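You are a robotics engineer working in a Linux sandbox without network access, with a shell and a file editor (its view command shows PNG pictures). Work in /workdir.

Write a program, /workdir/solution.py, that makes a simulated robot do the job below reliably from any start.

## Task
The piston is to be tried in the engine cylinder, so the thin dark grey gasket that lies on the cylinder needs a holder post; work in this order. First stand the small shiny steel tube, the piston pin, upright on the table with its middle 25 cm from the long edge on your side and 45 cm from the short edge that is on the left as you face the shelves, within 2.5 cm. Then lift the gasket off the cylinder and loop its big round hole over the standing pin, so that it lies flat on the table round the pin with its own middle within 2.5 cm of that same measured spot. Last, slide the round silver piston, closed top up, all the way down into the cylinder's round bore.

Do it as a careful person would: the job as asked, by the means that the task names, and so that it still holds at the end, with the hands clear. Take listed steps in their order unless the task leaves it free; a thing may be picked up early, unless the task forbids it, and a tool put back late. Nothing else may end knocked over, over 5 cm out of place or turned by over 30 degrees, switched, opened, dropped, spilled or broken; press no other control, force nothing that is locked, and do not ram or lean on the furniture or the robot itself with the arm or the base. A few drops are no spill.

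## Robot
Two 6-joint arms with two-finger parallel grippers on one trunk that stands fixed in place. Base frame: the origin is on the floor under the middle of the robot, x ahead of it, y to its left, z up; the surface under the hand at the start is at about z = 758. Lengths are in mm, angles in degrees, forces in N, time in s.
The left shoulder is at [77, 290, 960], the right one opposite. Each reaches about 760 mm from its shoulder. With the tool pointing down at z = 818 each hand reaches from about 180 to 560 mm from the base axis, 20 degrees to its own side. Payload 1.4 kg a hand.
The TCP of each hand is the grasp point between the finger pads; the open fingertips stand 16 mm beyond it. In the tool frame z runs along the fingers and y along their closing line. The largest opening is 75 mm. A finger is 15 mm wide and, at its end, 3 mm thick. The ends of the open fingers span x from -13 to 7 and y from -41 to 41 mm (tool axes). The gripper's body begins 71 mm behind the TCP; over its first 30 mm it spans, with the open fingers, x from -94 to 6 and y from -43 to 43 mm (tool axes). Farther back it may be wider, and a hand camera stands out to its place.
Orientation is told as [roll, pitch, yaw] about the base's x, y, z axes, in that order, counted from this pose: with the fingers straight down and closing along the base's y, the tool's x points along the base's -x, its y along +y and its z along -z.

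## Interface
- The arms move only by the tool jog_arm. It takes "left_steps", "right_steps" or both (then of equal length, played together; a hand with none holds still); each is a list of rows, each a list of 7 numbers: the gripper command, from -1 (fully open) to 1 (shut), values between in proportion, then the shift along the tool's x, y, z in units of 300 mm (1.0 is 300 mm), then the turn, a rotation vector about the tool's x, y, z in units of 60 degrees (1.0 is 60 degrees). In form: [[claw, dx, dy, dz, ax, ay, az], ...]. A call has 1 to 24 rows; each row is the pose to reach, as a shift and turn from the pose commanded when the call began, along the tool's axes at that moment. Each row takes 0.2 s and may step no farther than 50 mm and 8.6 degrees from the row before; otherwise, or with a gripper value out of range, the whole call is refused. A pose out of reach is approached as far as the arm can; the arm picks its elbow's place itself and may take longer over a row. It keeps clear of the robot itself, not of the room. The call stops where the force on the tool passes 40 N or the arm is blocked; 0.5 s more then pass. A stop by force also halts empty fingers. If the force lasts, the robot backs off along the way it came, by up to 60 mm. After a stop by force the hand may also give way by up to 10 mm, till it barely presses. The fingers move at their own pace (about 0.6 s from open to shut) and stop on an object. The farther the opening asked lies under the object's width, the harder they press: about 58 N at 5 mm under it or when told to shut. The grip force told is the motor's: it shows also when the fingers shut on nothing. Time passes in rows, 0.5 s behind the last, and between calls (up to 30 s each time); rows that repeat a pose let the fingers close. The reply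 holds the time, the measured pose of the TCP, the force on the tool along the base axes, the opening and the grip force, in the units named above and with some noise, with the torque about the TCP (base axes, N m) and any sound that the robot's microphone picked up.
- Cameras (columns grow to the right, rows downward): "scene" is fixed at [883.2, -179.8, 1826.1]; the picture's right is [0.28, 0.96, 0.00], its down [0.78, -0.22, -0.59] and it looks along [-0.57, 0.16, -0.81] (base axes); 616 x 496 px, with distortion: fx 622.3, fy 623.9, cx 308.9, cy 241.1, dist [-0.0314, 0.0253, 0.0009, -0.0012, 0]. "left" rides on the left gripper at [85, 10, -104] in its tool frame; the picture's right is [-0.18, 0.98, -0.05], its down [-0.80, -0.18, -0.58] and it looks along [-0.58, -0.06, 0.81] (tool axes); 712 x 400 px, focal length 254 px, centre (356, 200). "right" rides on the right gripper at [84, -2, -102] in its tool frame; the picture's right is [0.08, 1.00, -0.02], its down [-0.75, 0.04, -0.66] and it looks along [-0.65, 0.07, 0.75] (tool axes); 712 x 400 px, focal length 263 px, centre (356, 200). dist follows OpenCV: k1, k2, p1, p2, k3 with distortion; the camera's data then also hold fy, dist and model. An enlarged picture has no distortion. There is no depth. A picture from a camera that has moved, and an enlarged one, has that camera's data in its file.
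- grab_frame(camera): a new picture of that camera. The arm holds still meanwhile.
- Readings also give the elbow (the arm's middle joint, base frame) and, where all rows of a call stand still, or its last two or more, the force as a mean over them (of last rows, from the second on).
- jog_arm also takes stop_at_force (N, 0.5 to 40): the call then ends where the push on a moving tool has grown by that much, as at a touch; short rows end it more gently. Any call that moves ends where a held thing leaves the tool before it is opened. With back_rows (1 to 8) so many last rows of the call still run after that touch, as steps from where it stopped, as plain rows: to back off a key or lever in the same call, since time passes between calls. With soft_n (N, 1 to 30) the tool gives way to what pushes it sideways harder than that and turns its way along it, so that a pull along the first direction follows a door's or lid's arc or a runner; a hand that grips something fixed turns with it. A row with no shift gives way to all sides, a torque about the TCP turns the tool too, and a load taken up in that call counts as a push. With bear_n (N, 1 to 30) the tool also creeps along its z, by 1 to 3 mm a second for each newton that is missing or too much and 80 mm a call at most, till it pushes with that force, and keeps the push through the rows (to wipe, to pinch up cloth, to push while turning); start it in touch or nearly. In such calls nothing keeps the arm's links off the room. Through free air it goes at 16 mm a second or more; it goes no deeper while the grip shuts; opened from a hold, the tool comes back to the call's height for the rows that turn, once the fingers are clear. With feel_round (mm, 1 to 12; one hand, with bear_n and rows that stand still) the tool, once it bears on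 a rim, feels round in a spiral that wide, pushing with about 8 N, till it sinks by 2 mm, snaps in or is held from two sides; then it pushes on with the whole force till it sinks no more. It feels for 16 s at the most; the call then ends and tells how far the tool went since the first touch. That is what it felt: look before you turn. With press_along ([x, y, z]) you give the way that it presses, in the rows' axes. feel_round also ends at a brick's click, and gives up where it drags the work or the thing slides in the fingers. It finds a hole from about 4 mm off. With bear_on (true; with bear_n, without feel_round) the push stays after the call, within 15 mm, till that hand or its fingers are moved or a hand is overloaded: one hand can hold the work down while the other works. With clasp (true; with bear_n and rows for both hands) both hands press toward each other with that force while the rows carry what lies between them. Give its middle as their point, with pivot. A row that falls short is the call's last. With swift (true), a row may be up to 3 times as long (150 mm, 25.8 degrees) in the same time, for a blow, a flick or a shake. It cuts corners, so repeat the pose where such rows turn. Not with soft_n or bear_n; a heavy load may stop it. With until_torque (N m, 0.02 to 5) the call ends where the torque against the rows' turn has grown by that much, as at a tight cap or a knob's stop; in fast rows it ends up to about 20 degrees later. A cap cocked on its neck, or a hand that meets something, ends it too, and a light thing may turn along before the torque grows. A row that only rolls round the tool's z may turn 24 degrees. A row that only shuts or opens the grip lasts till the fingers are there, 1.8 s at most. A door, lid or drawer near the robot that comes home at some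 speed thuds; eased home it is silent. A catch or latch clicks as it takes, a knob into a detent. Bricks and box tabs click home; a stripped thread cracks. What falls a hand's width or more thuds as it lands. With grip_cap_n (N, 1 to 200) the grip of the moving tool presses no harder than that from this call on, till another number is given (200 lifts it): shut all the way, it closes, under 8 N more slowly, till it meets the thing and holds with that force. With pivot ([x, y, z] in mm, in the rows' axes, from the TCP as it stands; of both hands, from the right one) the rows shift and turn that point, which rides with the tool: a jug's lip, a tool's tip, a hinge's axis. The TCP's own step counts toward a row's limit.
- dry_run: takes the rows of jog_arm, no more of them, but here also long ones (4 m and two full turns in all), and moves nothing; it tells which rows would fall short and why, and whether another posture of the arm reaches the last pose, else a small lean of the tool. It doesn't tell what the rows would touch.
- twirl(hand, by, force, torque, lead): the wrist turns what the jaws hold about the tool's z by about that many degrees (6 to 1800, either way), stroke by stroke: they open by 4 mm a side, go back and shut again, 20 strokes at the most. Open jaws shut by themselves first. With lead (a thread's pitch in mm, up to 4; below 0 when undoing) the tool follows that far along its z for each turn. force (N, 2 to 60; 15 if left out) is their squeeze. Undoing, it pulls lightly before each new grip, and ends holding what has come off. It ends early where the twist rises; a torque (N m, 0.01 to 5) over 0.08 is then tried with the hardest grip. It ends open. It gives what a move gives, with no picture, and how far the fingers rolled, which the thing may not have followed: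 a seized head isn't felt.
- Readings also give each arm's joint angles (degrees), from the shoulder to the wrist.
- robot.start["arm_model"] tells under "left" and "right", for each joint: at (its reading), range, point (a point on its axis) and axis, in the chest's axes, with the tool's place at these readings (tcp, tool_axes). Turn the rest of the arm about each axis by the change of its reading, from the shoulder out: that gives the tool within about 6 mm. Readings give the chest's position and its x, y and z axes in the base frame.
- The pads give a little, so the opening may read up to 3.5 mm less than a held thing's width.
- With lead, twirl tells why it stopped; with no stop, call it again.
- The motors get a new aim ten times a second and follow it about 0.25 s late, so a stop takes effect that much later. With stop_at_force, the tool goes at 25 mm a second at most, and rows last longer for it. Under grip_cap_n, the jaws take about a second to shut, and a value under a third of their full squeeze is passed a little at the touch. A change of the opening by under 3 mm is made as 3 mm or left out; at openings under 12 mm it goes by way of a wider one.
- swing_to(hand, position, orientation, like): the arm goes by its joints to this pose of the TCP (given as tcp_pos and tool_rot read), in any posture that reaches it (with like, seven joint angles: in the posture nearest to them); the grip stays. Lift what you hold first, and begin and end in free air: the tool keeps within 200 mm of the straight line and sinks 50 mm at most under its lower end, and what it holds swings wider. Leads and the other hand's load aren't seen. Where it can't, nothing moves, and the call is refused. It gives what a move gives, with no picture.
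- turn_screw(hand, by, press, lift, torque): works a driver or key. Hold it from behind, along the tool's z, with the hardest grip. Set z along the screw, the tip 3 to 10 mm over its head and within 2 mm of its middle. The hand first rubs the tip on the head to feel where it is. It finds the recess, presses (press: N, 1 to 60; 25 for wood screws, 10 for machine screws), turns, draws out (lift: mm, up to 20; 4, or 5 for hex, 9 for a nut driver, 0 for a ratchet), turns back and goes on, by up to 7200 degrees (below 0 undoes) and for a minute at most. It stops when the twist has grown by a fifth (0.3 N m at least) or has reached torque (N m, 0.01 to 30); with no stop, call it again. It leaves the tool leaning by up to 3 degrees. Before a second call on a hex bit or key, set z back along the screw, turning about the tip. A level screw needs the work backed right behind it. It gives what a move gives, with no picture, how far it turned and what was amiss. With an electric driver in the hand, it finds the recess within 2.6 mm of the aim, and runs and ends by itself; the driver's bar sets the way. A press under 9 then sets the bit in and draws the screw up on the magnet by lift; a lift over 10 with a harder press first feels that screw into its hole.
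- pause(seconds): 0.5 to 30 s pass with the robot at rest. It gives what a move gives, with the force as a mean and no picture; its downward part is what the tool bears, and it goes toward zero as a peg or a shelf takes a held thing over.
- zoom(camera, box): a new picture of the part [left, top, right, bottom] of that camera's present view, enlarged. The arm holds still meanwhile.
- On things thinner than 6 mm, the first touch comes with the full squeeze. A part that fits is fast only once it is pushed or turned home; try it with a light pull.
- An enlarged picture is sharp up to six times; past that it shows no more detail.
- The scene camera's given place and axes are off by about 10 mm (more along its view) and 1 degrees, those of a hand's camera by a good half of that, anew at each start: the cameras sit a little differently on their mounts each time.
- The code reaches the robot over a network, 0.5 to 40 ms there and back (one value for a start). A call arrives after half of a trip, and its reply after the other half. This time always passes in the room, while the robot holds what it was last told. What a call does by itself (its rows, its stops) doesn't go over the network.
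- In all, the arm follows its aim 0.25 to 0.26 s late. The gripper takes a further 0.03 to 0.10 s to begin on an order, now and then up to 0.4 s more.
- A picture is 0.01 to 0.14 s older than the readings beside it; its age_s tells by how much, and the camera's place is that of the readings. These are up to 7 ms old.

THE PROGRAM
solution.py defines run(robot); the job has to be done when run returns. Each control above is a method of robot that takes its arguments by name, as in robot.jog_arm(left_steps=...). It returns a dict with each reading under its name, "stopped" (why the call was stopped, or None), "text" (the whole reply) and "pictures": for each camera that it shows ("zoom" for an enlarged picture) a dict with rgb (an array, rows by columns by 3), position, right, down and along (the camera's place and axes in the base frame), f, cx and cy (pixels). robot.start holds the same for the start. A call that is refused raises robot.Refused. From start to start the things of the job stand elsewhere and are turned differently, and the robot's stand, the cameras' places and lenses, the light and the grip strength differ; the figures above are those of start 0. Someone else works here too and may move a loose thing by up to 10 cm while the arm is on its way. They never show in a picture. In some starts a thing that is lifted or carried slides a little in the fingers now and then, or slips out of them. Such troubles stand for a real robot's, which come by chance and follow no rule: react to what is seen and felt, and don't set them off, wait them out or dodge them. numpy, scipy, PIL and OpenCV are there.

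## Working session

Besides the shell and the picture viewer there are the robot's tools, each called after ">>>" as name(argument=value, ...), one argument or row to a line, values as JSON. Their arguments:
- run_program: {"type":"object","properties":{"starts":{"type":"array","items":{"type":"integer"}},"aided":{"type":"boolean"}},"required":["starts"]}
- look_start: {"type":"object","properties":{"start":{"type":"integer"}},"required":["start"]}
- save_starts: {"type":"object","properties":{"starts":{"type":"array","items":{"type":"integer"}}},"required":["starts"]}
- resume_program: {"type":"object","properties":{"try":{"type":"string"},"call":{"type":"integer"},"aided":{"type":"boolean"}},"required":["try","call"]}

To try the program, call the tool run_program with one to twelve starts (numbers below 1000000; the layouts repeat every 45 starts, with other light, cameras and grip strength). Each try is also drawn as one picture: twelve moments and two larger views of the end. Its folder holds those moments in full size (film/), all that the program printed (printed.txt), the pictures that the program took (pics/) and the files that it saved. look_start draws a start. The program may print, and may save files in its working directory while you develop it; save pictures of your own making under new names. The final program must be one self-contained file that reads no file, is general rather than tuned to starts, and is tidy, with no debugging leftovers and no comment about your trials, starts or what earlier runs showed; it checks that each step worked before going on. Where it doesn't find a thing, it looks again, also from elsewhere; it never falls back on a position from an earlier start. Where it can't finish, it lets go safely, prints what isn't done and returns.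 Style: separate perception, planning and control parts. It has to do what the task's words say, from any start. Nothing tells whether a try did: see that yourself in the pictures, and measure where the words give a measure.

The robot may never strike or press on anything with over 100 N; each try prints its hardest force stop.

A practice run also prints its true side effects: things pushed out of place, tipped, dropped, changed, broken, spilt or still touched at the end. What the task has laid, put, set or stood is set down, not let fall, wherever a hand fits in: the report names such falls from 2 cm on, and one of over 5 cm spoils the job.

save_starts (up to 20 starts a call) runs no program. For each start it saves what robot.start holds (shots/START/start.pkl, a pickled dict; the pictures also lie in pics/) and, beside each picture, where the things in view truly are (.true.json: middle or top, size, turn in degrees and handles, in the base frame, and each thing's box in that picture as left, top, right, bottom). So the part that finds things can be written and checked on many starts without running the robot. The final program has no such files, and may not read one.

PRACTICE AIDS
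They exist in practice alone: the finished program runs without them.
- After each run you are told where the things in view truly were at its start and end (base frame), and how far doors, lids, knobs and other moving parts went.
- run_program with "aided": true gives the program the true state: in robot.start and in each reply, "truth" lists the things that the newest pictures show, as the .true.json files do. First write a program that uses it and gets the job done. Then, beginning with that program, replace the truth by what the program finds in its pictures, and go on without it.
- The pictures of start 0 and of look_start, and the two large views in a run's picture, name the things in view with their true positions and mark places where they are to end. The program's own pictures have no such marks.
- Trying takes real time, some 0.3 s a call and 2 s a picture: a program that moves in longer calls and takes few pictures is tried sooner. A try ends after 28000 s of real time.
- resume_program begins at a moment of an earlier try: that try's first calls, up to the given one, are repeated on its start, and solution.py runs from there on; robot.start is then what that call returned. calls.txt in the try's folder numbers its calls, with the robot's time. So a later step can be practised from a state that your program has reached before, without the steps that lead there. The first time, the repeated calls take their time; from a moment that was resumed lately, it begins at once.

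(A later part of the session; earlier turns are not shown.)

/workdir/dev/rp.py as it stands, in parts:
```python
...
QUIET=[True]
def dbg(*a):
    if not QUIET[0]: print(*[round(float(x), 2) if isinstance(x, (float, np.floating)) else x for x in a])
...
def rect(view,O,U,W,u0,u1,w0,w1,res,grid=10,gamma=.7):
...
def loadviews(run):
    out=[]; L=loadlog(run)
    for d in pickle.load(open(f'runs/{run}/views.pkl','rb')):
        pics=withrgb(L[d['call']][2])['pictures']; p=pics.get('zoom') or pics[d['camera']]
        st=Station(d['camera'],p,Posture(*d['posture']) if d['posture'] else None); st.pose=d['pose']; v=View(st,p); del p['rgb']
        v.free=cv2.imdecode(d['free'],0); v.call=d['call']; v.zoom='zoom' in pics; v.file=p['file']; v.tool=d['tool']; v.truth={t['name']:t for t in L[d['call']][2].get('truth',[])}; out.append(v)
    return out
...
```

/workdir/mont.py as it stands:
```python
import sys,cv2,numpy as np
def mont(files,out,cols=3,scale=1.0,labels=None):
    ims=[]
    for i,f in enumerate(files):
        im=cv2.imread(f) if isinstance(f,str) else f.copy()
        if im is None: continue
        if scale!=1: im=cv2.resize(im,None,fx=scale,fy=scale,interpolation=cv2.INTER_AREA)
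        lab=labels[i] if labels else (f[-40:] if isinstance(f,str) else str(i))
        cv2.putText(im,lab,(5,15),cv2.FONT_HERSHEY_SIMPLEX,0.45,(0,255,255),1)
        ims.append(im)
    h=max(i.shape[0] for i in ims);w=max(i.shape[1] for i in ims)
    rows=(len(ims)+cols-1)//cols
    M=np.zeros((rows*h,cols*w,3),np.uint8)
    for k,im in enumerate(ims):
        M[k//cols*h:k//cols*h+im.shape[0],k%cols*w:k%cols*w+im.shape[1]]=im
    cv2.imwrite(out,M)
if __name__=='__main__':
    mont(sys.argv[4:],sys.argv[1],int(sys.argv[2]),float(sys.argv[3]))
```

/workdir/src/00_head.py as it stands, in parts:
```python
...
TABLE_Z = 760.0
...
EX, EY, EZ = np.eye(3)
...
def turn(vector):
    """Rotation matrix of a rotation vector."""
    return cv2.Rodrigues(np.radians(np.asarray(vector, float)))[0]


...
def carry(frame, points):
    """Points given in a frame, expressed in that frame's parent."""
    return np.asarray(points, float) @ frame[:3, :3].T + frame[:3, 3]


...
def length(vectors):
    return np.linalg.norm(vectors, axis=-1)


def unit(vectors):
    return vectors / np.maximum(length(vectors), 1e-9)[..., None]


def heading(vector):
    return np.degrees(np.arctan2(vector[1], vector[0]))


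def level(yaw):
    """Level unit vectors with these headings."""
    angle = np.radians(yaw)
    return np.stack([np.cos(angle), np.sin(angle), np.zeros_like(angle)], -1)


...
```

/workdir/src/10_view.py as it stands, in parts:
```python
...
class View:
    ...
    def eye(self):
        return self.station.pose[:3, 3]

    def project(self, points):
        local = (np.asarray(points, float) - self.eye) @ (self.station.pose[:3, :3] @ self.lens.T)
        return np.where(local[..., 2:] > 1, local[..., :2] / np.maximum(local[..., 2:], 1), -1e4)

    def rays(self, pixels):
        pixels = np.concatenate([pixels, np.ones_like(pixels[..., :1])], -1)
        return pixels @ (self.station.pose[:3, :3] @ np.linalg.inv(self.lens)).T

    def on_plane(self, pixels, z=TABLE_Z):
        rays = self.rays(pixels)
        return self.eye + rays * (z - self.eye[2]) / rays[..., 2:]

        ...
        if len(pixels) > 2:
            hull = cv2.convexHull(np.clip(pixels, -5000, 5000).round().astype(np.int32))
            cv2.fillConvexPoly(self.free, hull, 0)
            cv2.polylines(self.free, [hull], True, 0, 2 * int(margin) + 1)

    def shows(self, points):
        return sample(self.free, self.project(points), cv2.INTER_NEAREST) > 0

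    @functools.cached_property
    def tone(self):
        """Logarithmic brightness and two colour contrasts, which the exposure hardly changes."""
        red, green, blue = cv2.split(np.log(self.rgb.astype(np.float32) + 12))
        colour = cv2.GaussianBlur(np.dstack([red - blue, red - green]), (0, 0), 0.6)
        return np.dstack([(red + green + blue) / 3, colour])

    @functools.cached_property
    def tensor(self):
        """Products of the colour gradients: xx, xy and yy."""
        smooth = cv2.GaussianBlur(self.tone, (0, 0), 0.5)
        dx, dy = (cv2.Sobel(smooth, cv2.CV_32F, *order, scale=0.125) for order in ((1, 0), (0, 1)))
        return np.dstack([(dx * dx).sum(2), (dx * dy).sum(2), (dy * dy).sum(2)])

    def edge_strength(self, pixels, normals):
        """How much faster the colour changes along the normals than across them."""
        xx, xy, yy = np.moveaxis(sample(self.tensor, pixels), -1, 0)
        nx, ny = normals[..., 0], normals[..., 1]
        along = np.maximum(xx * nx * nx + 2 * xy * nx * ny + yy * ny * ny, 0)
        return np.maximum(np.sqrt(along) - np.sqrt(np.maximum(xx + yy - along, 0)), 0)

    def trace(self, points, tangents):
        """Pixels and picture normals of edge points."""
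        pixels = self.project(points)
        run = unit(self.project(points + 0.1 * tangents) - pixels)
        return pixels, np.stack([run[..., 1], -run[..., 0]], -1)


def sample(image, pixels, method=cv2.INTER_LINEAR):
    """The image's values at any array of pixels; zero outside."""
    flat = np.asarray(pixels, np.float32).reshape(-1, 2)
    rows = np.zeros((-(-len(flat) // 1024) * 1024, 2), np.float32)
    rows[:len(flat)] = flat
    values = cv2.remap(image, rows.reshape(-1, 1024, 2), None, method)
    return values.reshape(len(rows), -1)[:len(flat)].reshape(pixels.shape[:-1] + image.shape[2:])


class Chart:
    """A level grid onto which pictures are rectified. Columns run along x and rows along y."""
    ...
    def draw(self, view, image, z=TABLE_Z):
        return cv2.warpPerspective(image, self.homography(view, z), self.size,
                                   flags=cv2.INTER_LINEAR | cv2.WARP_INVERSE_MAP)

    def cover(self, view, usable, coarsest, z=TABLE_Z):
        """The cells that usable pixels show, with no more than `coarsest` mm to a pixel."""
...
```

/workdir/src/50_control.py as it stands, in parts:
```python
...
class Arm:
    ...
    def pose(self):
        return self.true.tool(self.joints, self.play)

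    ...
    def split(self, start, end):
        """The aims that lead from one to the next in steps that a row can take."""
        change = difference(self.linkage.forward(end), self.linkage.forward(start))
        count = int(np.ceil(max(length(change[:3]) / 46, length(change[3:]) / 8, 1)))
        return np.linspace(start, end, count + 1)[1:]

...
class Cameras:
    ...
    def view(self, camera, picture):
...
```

>>> run_program(
  starts=[1,2,4,7,11,12,19,21,24,27,28,29],
  aided=true,
)

```text
start 1: the program crashed; ended at 43 s after 26 calls; force stops 0; side effects: none; picture: runs/009_start1/film.png
truly, at the start (base frame, mm): wrist pin middle [534.0, 172.0, 790.0], turned 7.0 degrees; folding table top top [652.0, -284.0, 767.0], turned -89.0 degrees; steel head gasket middle [414.0, -117.0, 839.0], turned -89.0 degrees; piston middle [221.0, -44.0, 787.0], turned 81.0 degrees; cylinder bore top [414.0, -102.0, 767.0], turned -101.0 degrees; engine cylinder middle [414.0, -105.0, 802.0], turned -89.0 degrees; cylinder stud middle [587.0, 508.0, 771.0], turned -86.0 degrees; cylinder stud middle [587.0, 546.0, 771.0], turned -90.0 degrees; cylinder stud middle [593.0, 526.0, 771.0], turned -88.0 degrees; cylinder stud middle [593.0, 565.0, 771.0], turned -92.0 degrees; head nut middle [683.0, -40.0, 771.0], turned -57.0 degrees; head nut middle [654.0, 87.0, 771.0], turned 27.0 degrees
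truly, at the end (base frame, mm): wrist pin middle [534.0, 172.0, 790.0], turned 7.0 degrees; folding table top top [652.0, -284.0, 767.0], turned -89.0 degrees; steel head gasket middle [414.0, -117.0, 839.0], turned -89.0 degrees; piston middle [221.0, -44.0, 787.0], turned 81.0 degrees; cylinder bore top [414.0, -102.0, 767.0], turned -101.0 degrees; engine cylinder middle [414.0, -105.0, 802.0], turned -89.0 degrees; head nut middle [654.0, 87.0, 771.0], turned 27.0 degrees; head nut middle [683.0, -40.0, 771.0], turned -57.0 degrees; head nut middle [723.0, -14.0, 771.0], turned 95.0 degrees; head nut middle [751.0, 47.0, 775.0], turned -72.0 degrees; cylinder stud middle [587.0, 508.0, 771.0], turned -86.0 degrees; cylinder stud middle [587.0, 546.0, 771.0], turned -90.0 degrees; cylinder stud middle [593.0, 526.0, 771.0], turned -88.0 degrees
truly, parts that move: small torque wrench setting grip turns from 0 (shut) to 270 (open) degrees: 0 at the start, 0 to 0 on the way, 0 at the end
Traceback (most recent call last):
  File "solution.py", line 835, in run
    try: _run(rec)
         ~~~~^^^^^
  File "solution.py", line 797, in run
    arms, cams = survey(robot)
                 ~~~~~~^^^^^^^
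  File "solution.py", line 786, in survey
    arms[h].move(pose((x, y, z), attitude(*a)), rest=2)
    ~~~~~~~~~~~~^^^^^^^^^^^^^^^^^^^^^^^^^^^^^^^^^^^^^^^
  File "solution.py", line 713, in move
    path, strain, aims = self.path(goals, stride), self.strain, []
                         ~~~~~~~~~^^^^^^^^^^^^^^^
  File "solution.py", line 703, in path
    raise Setback(f"the {self.hand} arm cannot reach along its way")
<run_path>.Setback: the right arm cannot reach along its way

start 2: the program ran to its end; ended at 65 s after 45 calls; force stops 0; side effects: none; picture: runs/009_start2/film.png
truly, at the start (base frame, mm): wrist pin middle [601.0, 271.0, 789.0], turned -133.0 degrees; folding table top top [640.0, -211.0, 767.0], turned -87.0 degrees; steel head gasket middle [495.0, -17.0, 835.0], turned -87.0 degrees; piston middle [270.0, 47.0, 786.0], turned 162.0 degrees; cylinder bore top [494.0, -2.0, 768.0], turned -99.0 degrees; engine cylinder middle [495.0, -5.0, 801.0], turned -87.0 degrees; cylinder stud middle [543.0, 576.0, 771.0], turned -84.0 degrees; cylinder stud middle [541.0, 615.0, 771.0], turned -88.0 degrees; cylinder stud middle [548.0, 597.0, 771.0], turned -86.0 degrees; cylinder stud middle [546.0, 636.0, 771.0], turned -90.0 degrees
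truly, at the end (base frame, mm):

start 4: the program ran to its end; ended at 66 s after 45 calls; force stops 0; side effects: none; picture: runs/009_start4/film.png
truly, at the start (base frame, mm): wrist pin middle [728.0, 71.0, 777.0], turned 168.0 degrees; folding table top top [610.0, -339.0, 754.0], turned -96.0 degrees; steel head gasket middle [570.0, -163.0, 828.0], turned -96.0 degrees; piston middle [408.0, -41.0, 775.0], turned 124.0 degrees; cylinder bore top [572.0, -148.0, 754.0], turned -108.0 degrees; engine cylinder middle [572.0, -152.0, 790.0], turned -96.0 degrees; cylinder stud middle [641.0, 454.0, 758.0], turned -93.0 degrees; cylinder stud middle [645.0, 494.0, 758.0], turned -97.0 degrees; cylinder stud middle [649.0, 474.0, 758.0], turned -95.0 degrees; short socket middle [564.0, -416.0, 768.0], turned -86.0 degrees; cylinder stud middle [653.0, 512.0, 758.0], turned -99.0 degrees
truly, at the end (base frame, mm): wrist pin middle [728.0, 71.0, 777.0], turned 168.0 degrees; folding table top top [610.0, -339.0, 754.0], turned -96.0 degrees; steel head gasket middle [570.0, -163.0, 828.0], turned -96.0 degrees; piston middle [408.0, -41.0, 775.0], turned 124.0 degrees; cylinder bore top [572.0, -148.0, 754.0], turned -108.0 degrees; steel rule middle [536.0, -515.0, 755.0], turned 176.0 degrees; can lid middle [636.0, -467.0, 936.0], turned -21.0 degrees; small torque wrench setting grip middle [459.0, -711.0, 771.0], turned to 0.0 degrees (shut 0.0, open 270.0); short socket middle [564.0, -416.0, 768.0], turned -86.0 degrees; small ratchet middle [575.0, -560.0, 764.0], turned -167.0 degrees; parts cleaner can middle [636.0, -467.0, 844.0], turned -21.0 degrees; taper punch middle [567.0, -640.0, 761.0], turned 110.0 degrees
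truly, parts that move: small torque wrench setting grip turns from 0 (shut) to 270 (open) degrees: 0 at the start, 0 to 0 on the way, 0 at the end

start 7: the program ran to its end; ended at 64 s after 45 calls; force stops 0; side effects: none; picture: runs/009_start7/film.png
truly, at the start (base frame, mm): wrist pin middle [559.0, 77.0, 786.0], turned -150.0 degrees; steel head gasket middle [504.0, -45.0, 831.0], turned -48.0 degrees; piston middle [428.0, -216.0, 783.0], turned 31.0 degrees; cylinder bore top [493.0, -33.0, 765.0], turned -60.0 degrees; spark plug middle [407.0, 474.0, 837.0], turned 28.0 degrees; cylinder stud middle [243.0, 556.0, 768.0], turned -45.0 degrees; cylinder stud middle [233.0, 575.0, 768.0], turned -47.0 degrees; cylinder head middle [421.0, 480.0, 797.0], turned 28.0 degrees; cylinder stud middle [216.0, 586.0, 768.0], turned -49.0 degrees; cylinder stud middle [207.0, 604.0, 768.0], turned -51.0 degrees; engine cylinder middle [495.0, -35.0, 797.0], turned -48.0 degrees; lube dish middle [446.0, 663.0, 786.0], turned -42.0 degrees; head nut middle [573.0, 304.0, 768.0], turned -60.0 degrees; nut dish middle [657.0, 426.0, 786.0], turned -60.0 degrees
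truly, at the end (base frame, mm): wrist pin middle [559.0, 77.0, 786.0], turned -150.0 degrees; steel head gasket middle [504.0, -45.0, 831.0], turned -48.0 degrees; piston middle [428.0, -216.0, 783.0], turned 31.0 degrees; cylinder stud middle [243.0, 556.0, 768.0], turned -45.0 degrees; cylinder head middle [421.0, 480.0, 797.0], turned 28.0 degrees

start 11: the program ran to its end; ended at 64 s after 45 calls; force stops 0; side effects: none; picture: runs/009_start11/film.png
truly, at the start (base frame, mm): wrist pin middle [675.0, 301.0, 779.0], turned -178.0 degrees; folding table top top [708.0, -174.0, 756.0], turned -83.0 degrees; steel head gasket middle [549.0, 29.0, 823.0], turned -83.0 degrees; piston middle [302.0, 98.0, 775.0], turned -59.0 degrees; engine cylinder middle [548.0, 41.0, 789.0], turned -83.0 degrees
truly, at the end (base frame, mm): wrist pin middle [675.0, 301.0, 779.0], turned -178.0 degrees; folding table top top [708.0, -174.0, 756.0], turned -83.0 degrees; steel head gasket middle [549.0, 29.0, 823.0], turned -83.0 degrees; piston middle [302.0, 98.0, 775.0], turned -59.0 degrees; cylinder stud middle [560.0, 607.0, 760.0], turned -80.0 degrees; cylinder stud middle [556.0, 644.0, 760.0], turned -84.0 degrees; cylinder stud middle [564.0, 627.0, 760.0], turned -82.0 degrees
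truly, parts that move: small torque wrench setting grip turns from 0 (shut) to 270 (open) degrees: 0 at the start, 0 to 0 on the way, 0 at the end

start 12: the program ran to its end; ended at 64 s after 45 calls; force stops 0; side effects: none; picture: runs/009_start12/film.png
truly, at the start (base frame, mm): wrist pin middle [615.0, -74.0, 791.0], turned -71.0 degrees; folding table top top [625.0, -377.0, 769.0], turned -96.0 degrees; steel head gasket middle [555.0, -199.0, 844.0], turned -96.0 degrees; piston middle [368.0, -176.0, 790.0], turned -80.0 degrees; cylinder bore top [556.0, -183.0, 770.0], turned -108.0 degrees; engine cylinder middle [556.0, -187.0, 806.0], turned -96.0 degrees; cylinder stud middle [653.0, 416.0, 773.0], turned -93.0 degrees; cylinder stud middle [657.0, 456.0, 773.0], turned -97.0 degrees; cylinder stud middle [661.0, 435.0, 773.0], turned -95.0 degrees; cylinder stud middle [665.0, 473.0, 773.0], turned -99.0 degrees; steel rule middle [513.0, -516.0, 770.0], turned -136.0 degrees; can lid middle [651.0, -504.0, 952.0], turned -21.0 degrees; short socket middle [559.0, -524.0, 783.0], turned -149.0 degrees
truly, at the end (base frame, mm): wrist pin middle [615.0, -74.0, 791.0], turned -71.0 degrees; folding table top top [625.0, -377.0, 769.0], turned -96.0 degrees; steel head gasket middle [555.0, -199.0, 844.0], turned -96.0 degrees; piston middle [368.0, -176.0, 790.0], turned -80.0 degrees; steel rule middle [513.0, -516.0, 770.0], turned -136.0 degrees; short socket middle [559.0, -524.0, 783.0], turned -149.0 degrees; can lid middle [651.0, -504.0, 952.0], turned -21.0 degrees; small torque wrench setting grip middle [475.0, -750.0, 786.0], turned to 0.0 degrees (shut 0.0, open 270.0); small ratchet middle [590.0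, -598.0, 779.0], turned -167.0 degrees; parts cleaner can middle [651.0, -504.0, 859.0], turned -21.0 degrees
truly, parts that move: small torque wrench setting grip turns from 0 (shut) to 270 (open) degrees: 0 at the start, 0 to 0 on the way, 0 at the end

start 19: the program ran to its end; ended at 63 s after 45 calls; force stops 0; side effects: none; picture: runs/009_start19/film.png
truly, at the start (base frame, mm): wrist pin middle [536.0, 105.0, 777.0], turned 0.0 degrees; folding table top top [679.0, -257.0, 755.0], turned -90.0 degrees; steel head gasket middle [544.0, -31.0, 822.0], turned -90.0 degrees; piston middle [252.0, 3.0, 774.0], turned 25.0 degrees; engine cylinder middle [543.0, -18.0, 789.0], turned -90.0 degrees; short socket middle [593.0, -383.0, 769.0], turned -127.0 degrees
truly, at the end (base frame, mm):

start 21: the program ran to its end; ended at 62 s after 45 calls; force stops 0; side effects: none; picture: runs/009_start21/film.png
truly, at the start (base frame, mm): 
truly, at the end (base frame, mm):

start 24: the program ran to its end; ended at 63 s after 45 calls; force stops 0; side effects: none; picture: runs/009_start24/film.png
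truly, at the start (base frame, mm): wrist pin middle [556.0, -6.0, 779.0], turned -77.0 degrees; folding table top top [744.0, -298.0, 756.0], turned -84.0 degrees; steel head gasket middle [627.0, -140.0, 827.0], turned -84.0 degrees; piston middle [308.0, -152.0, 776.0], turned -110.0 degrees; engine cylinder middle [626.0, -128.0, 791.0], turned -84.0 degrees
truly, at the end (base frame, mm): wrist pin middle [556.0, -6.0, 779.0], turned -77.0 degrees; folding table top top [744.0, -298.0, 756.0], turned -84.0 degrees; steel head gasket middle [627.0, -140.0, 827.0], turned -84.0 degrees; piston middle [308.0, -152.0, 776.0], turned -110.0 degrees; cylinder bore top [625.0, -124.0, 756.0], turned -96.0 degrees

start 27: the program ran to its end; ended at 65 s after 45 calls; force stops 0; side effects: none; picture: runs/009_start27/film.png
truly, at the start (base frame, mm): wrist pin middle [433.0, 128.0, 777.0], turned 147.0 degrees; folding table top top [824.0, -6.0, 756.0], turned -48.0 degrees; steel head gasket middle [523.0, -49.0, 824.0], turned -48.0 degrees; piston middle [481.0, -226.0, 775.0], turned 34.0 degrees; cylinder bore top [513.0, -38.0, 756.0], turned -60.0 degrees; spark plug middle [405.0, 463.0, 830.0], turned -19.0 degrees; cylinder stud middle [248.0, 542.0, 760.0], turned -45.0 degrees; cylinder stud middle [239.0, 560.0, 760.0], turned -47.0 degrees; engine cylinder middle [515.0, -41.0, 790.0], turned -48.0 degrees; cylinder head middle [420.0, 458.0, 789.0], turned -19.0 degrees; cylinder stud middle [222.0, 570.0, 760.0], turned -49.0 degrees; cylinder stud middle [214.0, 588.0, 760.0], turned -51.0 degrees; lube dish middle [477.0, 731.0, 778.0], turned -88.0 degrees; head nut middle [574.0, 241.0, 760.0], turned 36.0 degrees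; head nut middle [611.0, 303.0, 760.0], turned 18.0 degrees
truly, at the end (base frame, mm): wrist pin middle [433.0, 128.0, 777.0], turned 147.0 degrees; steel head gasket middle [523.0, -49.0, 824.0], turned -48.0 degrees; piston middle [481.0, -226.0, 775.0], turned 34.0 degrees

start 28: the program ran to its end; ended at 63 s after 45 calls; force stops 0; side effects: none; picture: runs/009_start28/film.png
truly, at the start (base frame, mm): wrist pin middle [488.0, 178.0, 778.0], turned 137.0 degrees; folding table top top [624.0, -207.0, 755.0], turned -85.0 degrees; steel head gasket middle [357.0, -60.0, 823.0], turned -85.0 degrees; piston middle [240.0, -85.0, 774.0], turned -178.0 degrees; cylinder bore top [356.0, -44.0, 755.0], turned -97.0 degrees; engine cylinder middle [356.0, -48.0, 789.0], turned -85.0 degrees; head nut middle [561.0, 148.0, 759.0], turned -42.0 degrees; head nut middle [614.0, 116.0, 759.0], turned 53.0 degrees; spark plug middle [592.0, 424.0, 835.0], turned -13.0 degrees; head nut middle [642.0, 128.0, 759.0], turned -62.0 degrees; short socket middle [592.0, -310.0, 769.0], turned -59.0 degrees; cylinder head middle [608.0, 419.0, 791.0], turned -13.0 degrees; head nut middle [668.0, 74.0, 759.0], turned -40.0 degrees; can lid middle [674.0, -328.0, 937.0], turned -10.0 degrees; nut dish middle [720.0, 203.0, 776.0], turned -70.0 degrees; parts cleaner can middle [674.0, -328.0, 845.0], turned -10.0 degrees
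truly, at the end (base frame, mm): wrist pin middle [488.0, 178.0, 778.0], turned 137.0 degrees; folding table top top [624.0, -207.0, 755.0], turned -85.0 degrees; steel head gasket middle [357.0, -60.0, 823.0], turned -85.0 degrees; piston middle [240.0, -85.0, 774.0], turned -178.0 degrees; small torque wrench setting grip middle [549.0, -602.0, 772.0], turned to 0.0 degrees (shut 0.0, open 270.0); steel rule middle [587.0, -394.0, 756.0], turned -173.0 degrees
truly, parts that move: small torque wrench setting grip turns from 0 (shut) to 270 (open) degrees: 0 at the start, 0 to 0 on the way, 0 at the end

start 29: the program ran to its end; ended at 64 s after 45 calls; force stops 0; side effects: none; picture: runs/009_start29/film.png
truly, at the start (base frame, mm): wrist pin middle [736.0, 45.0, 774.0], turned -173.0 degrees; folding table top top [646.0, -376.0, 752.0], turned -95.0 degrees; steel head gasket middle [602.0, -201.0, 820.0], turned -95.0 degrees; piston middle [429.0, -69.0, 771.0], turned -116.0 degrees; engine cylinder middle [603.0, -190.0, 786.0], turned -95.0 degrees
truly, at the end (base frame, mm): wrist pin middle [736.0, 45.0, 774.0], turned -173.0 degrees; folding table top top [646.0, -376.0, 752.0], turned -95.0 degrees; steel head gasket middle [602.0, -201.0, 820.0], turned -95.0 degrees; piston middle [429.0, -69.0, 771.0], turned -116.0 degrees; cylinder bore top [604.0, -187.0, 753.0], turned -107.0 degrees; short socket middle [589.0, -479.0, 766.0], turned -71.0 degrees; steel rule middle [569.0, -576.0, 753.0], turned -162.0 degrees
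```

```bash
cd /workdir && grep -h inliers runs/009_*/dbg.txt | cut -c1-220; cat > dev/t.py <<'E'
exec(open('/workdir/dev/rp.py').read())
ims=[]; R=['009_start%d'%k for k in (2,7,11,21,24,27)]
for r in R:
    V=[v for v in loadviews(r) if not v.zoom]; C=Chart((-200,-500),(900,900),2.2)
    st=[]
    for v in V:
        cov=C.cover(v,v.free,6.0); t=C.draw(v,v.tone); t=t-np.median(t[cov],0); t[~cov]=np.nan; st.append(t)
    import warnings; warnings.simplefilter('ignore')
    m=np.nan_to_num(np.nanmedian(st,0),nan=-3); r_=m[...,0]+(m[...,1]+m[...,2])/3; im=np.dstack([r_-m[...,1],r_-m[...,2],r_])
    ims.append(np.clip(128+110*im,0,255).astype(np.uint8))
mont(ims,'v/a.png',3,labels=R)
E
python3 dev/t.py
```

```text
36 inliers [(452, 471), (297, 303), (192, 196), (352, 366), (202, 216), (41, 41), (366, 407), (182, 214), (343, 362), (386, 410), (411, 437), (461, 496), (330, 344), (293, 322), (156, 166), (172, 180), (316, 351)]
36 inliers [(601, 636), (350, 360), (167, 173), (467, 491), (314, 329), (142, 148), (590, 616), (362, 391), (368, 384), (340, 360), (248, 263), (348, 358), (324, 340), (389, 418), (199, 213), (139, 140), (390, 430)]
36 inliers [(403, 421), (250, 250), (151, 152), (261, 268), (149, 152), (27, 28), (286, 304), (167, 190), (292, 310), (295, 314), (370, 399), (378, 406), (291, 328), (253, 280), (117, 126), (87, 92), (23, 30)]
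36 inliers [(473, 510), (374, 391), (241, 256), (442, 460), (213, 226), (85, 87), (323, 349), (294, 328), (408, 446), (301, 317), (374, 402), (423, 445), (390, 418), (304, 317), (179, 184), (112, 122), (294, 340)]
36 inliers [(386, 410), (226, 231), (104, 107), (304, 313), (125, 131), (96, 102), (406, 416), (280, 296), (293, 303), (194, 214), (310, 329), (308, 323), (274, 281), (286, 296), (151, 155), (178, 181), (169, 182)]
36 inliers [(700, 721), (290, 302), (147, 156), (408, 412), (266, 273), (96, 100), (477, 498), (358, 401), (380, 388), (324, 342), (491, 510), (422, 446), (274, 287), (301, 329), (141, 148), (189, 207), (396, 428)]
36 inliers [(414, 479), (204, 237), (95, 112), (321, 355), (132, 162), (80, 92), (263, 331), (333, 388), (340, 395), (272, 330), (335, 401), (367, 470), (292, 386), (317, 371), (147, 173), (70, 79), (342, 411)]
36 inliers [(373, 399), (158, 179), (90, 97), (213, 236), (116, 127), (74, 78), (382, 402), (198, 202), (218, 227), (220, 240), (223, 240), (370, 393), (229, 245), (293, 304), (139, 148), (163, 169), (121, 138)]
36 inliers [(501, 517), (277, 288), (147, 153), (440, 455), (238, 243), (110, 112), (575, 610), (484, 515), (539, 552), (303, 324), (538, 557), (491, 504), (391, 415), (367, 380), (188, 190), (182, 189), (477, 518)]
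36 inliers [(498, 529), (410, 419), (253, 261), (524, 542), (259, 267), (113, 121), (461, 488), (383, 427), (412, 442), (337, 368), (418, 465), (429, 461), (327, 382), (316, 355), (187, 200), (157, 169), (266, 284)]
36 inliers [(366, 426), (255, 304), (187, 205), (418, 462), (164, 179), (70, 71), (300, 354), (377, 436), (445, 500), (329, 371), (407, 482), (373, 436), (293, 352), (218, 250), (122, 124), (55, 62), (349, 416)]
```

View /workdir/v/a.png

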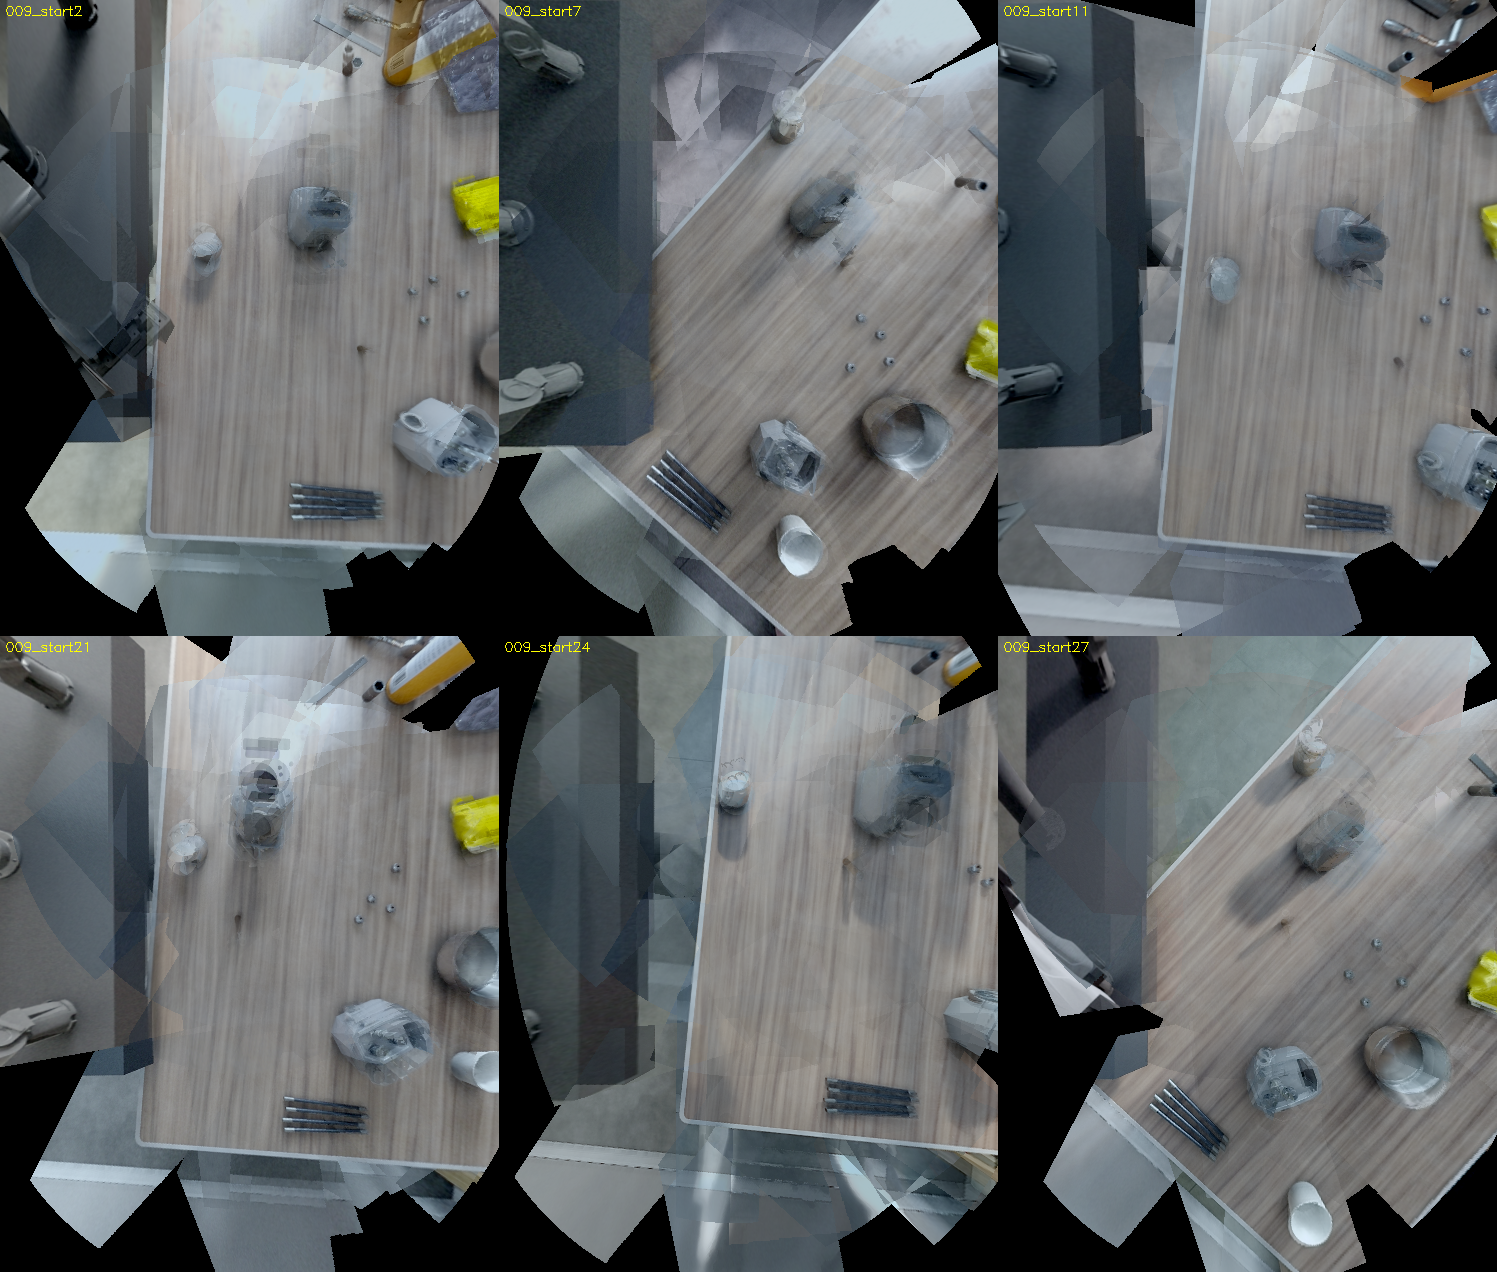

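```bash
cd /workdir && python3 - <<'E'
s=open('src/10_view.py').read()
s=s.replace('''    def edge_strength(self, pixels, normals):''','''    @functools.cached_property
    def edges(self):
        """The pixels that lie on edges, with their normals and strengths."""
        xx, xy, yy = cv2.split(self.tensor)
        gap, angle = np.hypot(xx - yy, 2 * xy), np.arctan2(2 * xy, xx - yy) / 2
        strength = np.sqrt((xx + yy + gap) / 2) - np.sqrt(np.maximum(xx + yy - gap, 0) / 2)
        chosen = np.nonzero((strength > 0.015) & (self.free > 0))
        pixels, here = np.c_[chosen[1], chosen[0]], strength[chosen]
        normals = np.c_[np.cos(angle[chosen]), np.sin(angle[chosen])]
        before, after = sample(strength, pixels - normals), sample(strength, pixels + normals)
        peak = (here >= before) & (here > after)
        fraction = (after - before)[peak] / (2 * (2 * here - before - after)[peak])
        return pixels[peak] + fraction[:, None] * normals[peak], normals[peak], here[peak]

    def edges_on_plane(self, z, farthest=1500.0):
        """The edges as they would lie at this height: places, short runs along them, strengths."""
        pixels, normals, strength = self.edges
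        below = -unit(self.rays(pixels))[:, 2] > max(abs(self.eye[2] - z) / farthest, 0.2)
        places = self.on_plane(pixels[below], z)
        runs = self.on_plane(pixels[below] + normals[below, ::-1] * [1, -1], z) - places
        return places, runs, strength[below]

    def edge_strength(self, pixels, normals):''')
s=s.replace('''    rows = np.zeros((-(-len(flat) // 1024) * 1024, 2), np.float32)''','''    rows = np.zeros(((len(flat) // 1024 + 1) * 1024, 2), np.float32)''')
open('src/10_view.py','w').write(s)
E
cat > src/30_table.py <<'E'
# ======================================================================================
# Perception: the table's edges
# ======================================================================================

RIM_WIDTH = 12.0


def rim_points(view):
    """Places where the brown top meets the table's pale grey rim, with their outward normals."""
    places, runs, _ = view.edges_on_plane(TABLE_Z, 3.2 * view.lens[0, 0])
    normals = unit(np.cross(runs, EZ))
    probes = places[:, None] + np.array([-9, -7, -5, 4, 6, 8])[:, None] * normals[:, None]
    tones = sample(view.tone, view.project(probes))
    brighter, redder = (tones[:, 3:].mean(1) - tones[:, :3].mean(1)).T[:2]
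    outward = -np.sign(redder)
    chosen = view.shows(probes).all(1) & (np.abs(redder) > 0.1) & (brighter * outward > -0.1)
    return places[chosen], (normals * outward[:, None])[chosen]


def best_rim_line(sightings, yaw):
    """Among lines with this outward heading, the best supported: its support and its points.

    Support is the length along which the rim was seen, counted more where views agree on it.
    """
    outward, along = level(yaw), level(yaw + 90)
    facing = [places[normals @ outward > 0.96] for places, normals in sightings]
    offsets, stretches = np.arange(-900, 1100, 2.5), np.arange(-1200, 1200, 25)
    counts = 0
    for places in facing:
        seen = np.histogram2d(places @ outward, places @ along, (offsets, stretches))[0]
        counts += cv2.boxFilter(seen, -1, (1, 3), normalize=False) > 3
    support = 25 * np.minimum(counts, 3).sum(1) / 3
    points = np.concatenate(facing)
    return support.max(), points[np.abs(points @ outward - offsets[support.argmax()] - 1.25) < 6]


def find_table_corner(views):
    """The frame at the near left corner, x along the long edge and y across the table, or None."""
    sightings = [rim_points(view) for view in views]

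    def edges(yaw):
        return best_rim_line(sightings, yaw - 90), best_rim_line(sightings, yaw + 180)

    yaw = max(np.arange(-150, -30, 0.5), key=lambda a: np.prod([line[0] for line in edges(a)]))
    (long_support, long_edge), (short_support, short_edge) = edges(yaw)
    dbg('table', yaw, long_support, short_support)  #DBG
    if min(long_support, short_support) < 130:
        return None
    spans = np.vstack([long_edge - long_edge.mean(0), np.cross(short_edge - short_edge.mean(0), EZ)])
    run, stray = spans @ level(yaw), spans @ level(yaw + 90)
    rotation = turn((yaw + np.degrees(run @ stray / (run @ run))) * EZ)
    inside = np.median(short_edge @ rotation[:, 0]), np.median(long_edge @ rotation[:, 1])
    return pose(rotation @ np.r_[np.array(inside) - RIM_WIDTH, TABLE_Z], rotation)


E
cat > dev/t.py <<'E'
exec(open('/workdir/dev/rp.py').read()); QUIET[0]=False
ims=[];lab=[]
for r in runs(9):
    V=[v for v in loadviews(r) if not v.zoom]; t=time.time(); F=find_table_corner(V)
    print(r,carry(F,(450,250,0)),heading(F[:3,0]).round(1),round(time.time()-t,1))
    for O,U,W in ((carry(F,(450,0,0)),F[:3,0],F[:3,1]),(carry(F,(0,250,0)),F[:3,1],F[:3,0])):
        best=None
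        for d in range(-200,400,50):
            for v in V:
                P=O+d*U
                pl,n=rim_points(v); c=(length(pl-P-12*W)<25).sum()
                if best is None or c>best[0]: best=(c,v,P)
        ims.append(rect(best[1],best[2],U,W,-30,30,-25,35,.2)); lab.append(r[-7:]+best[1].station.camera)
mont(ims,'v/a.png',6,labels=lab)
E
python3 dev/t.py
```

```text
table -89.0 358.33 658.33
009_start1 [431.55 190.55 760.  ] -88.7 2.1
table -88.0 933.33 716.67
009_start2 [385.77 244.5  760.  ] -87.8 3.0
table -98.0 800.0 633.33
009_start4 [450.51 141.34 760.  ] -98.0 2.9
table -48.0 600.0 366.67
009_start7 [333.57 209.94 760.  ] -48.2 2.9
table -85.0 1083.33 733.33
009_start11 [436.65 263.33 760.  ] -84.8 2.5
table -98.0 741.67 725.0
009_start12 [452.97 103.2  760.  ] -98.0 2.6
table -92.0 858.33 633.33
009_start19 [457.14 205.46 760.  ] -91.9 2.4
table -86.0 650.0 683.33
009_start21 [375.16 192.05 760.  ] -85.9 2.4
table -84.5 1100.0 808.33
009_start24 [485.55 148.91 760.  ] -84.3 2.3
table -47.5 891.67 450.0
009_start27 [342.49 194.04 760.  ] -47.5 2.6
table -87.0 358.33 825.0
009_start28 [372.12 236.33 760.  ] -86.8 2.6
table -96.0 858.33 716.67
009_start29 [468.6  100.08 760.  ] -96.1 2.5
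```

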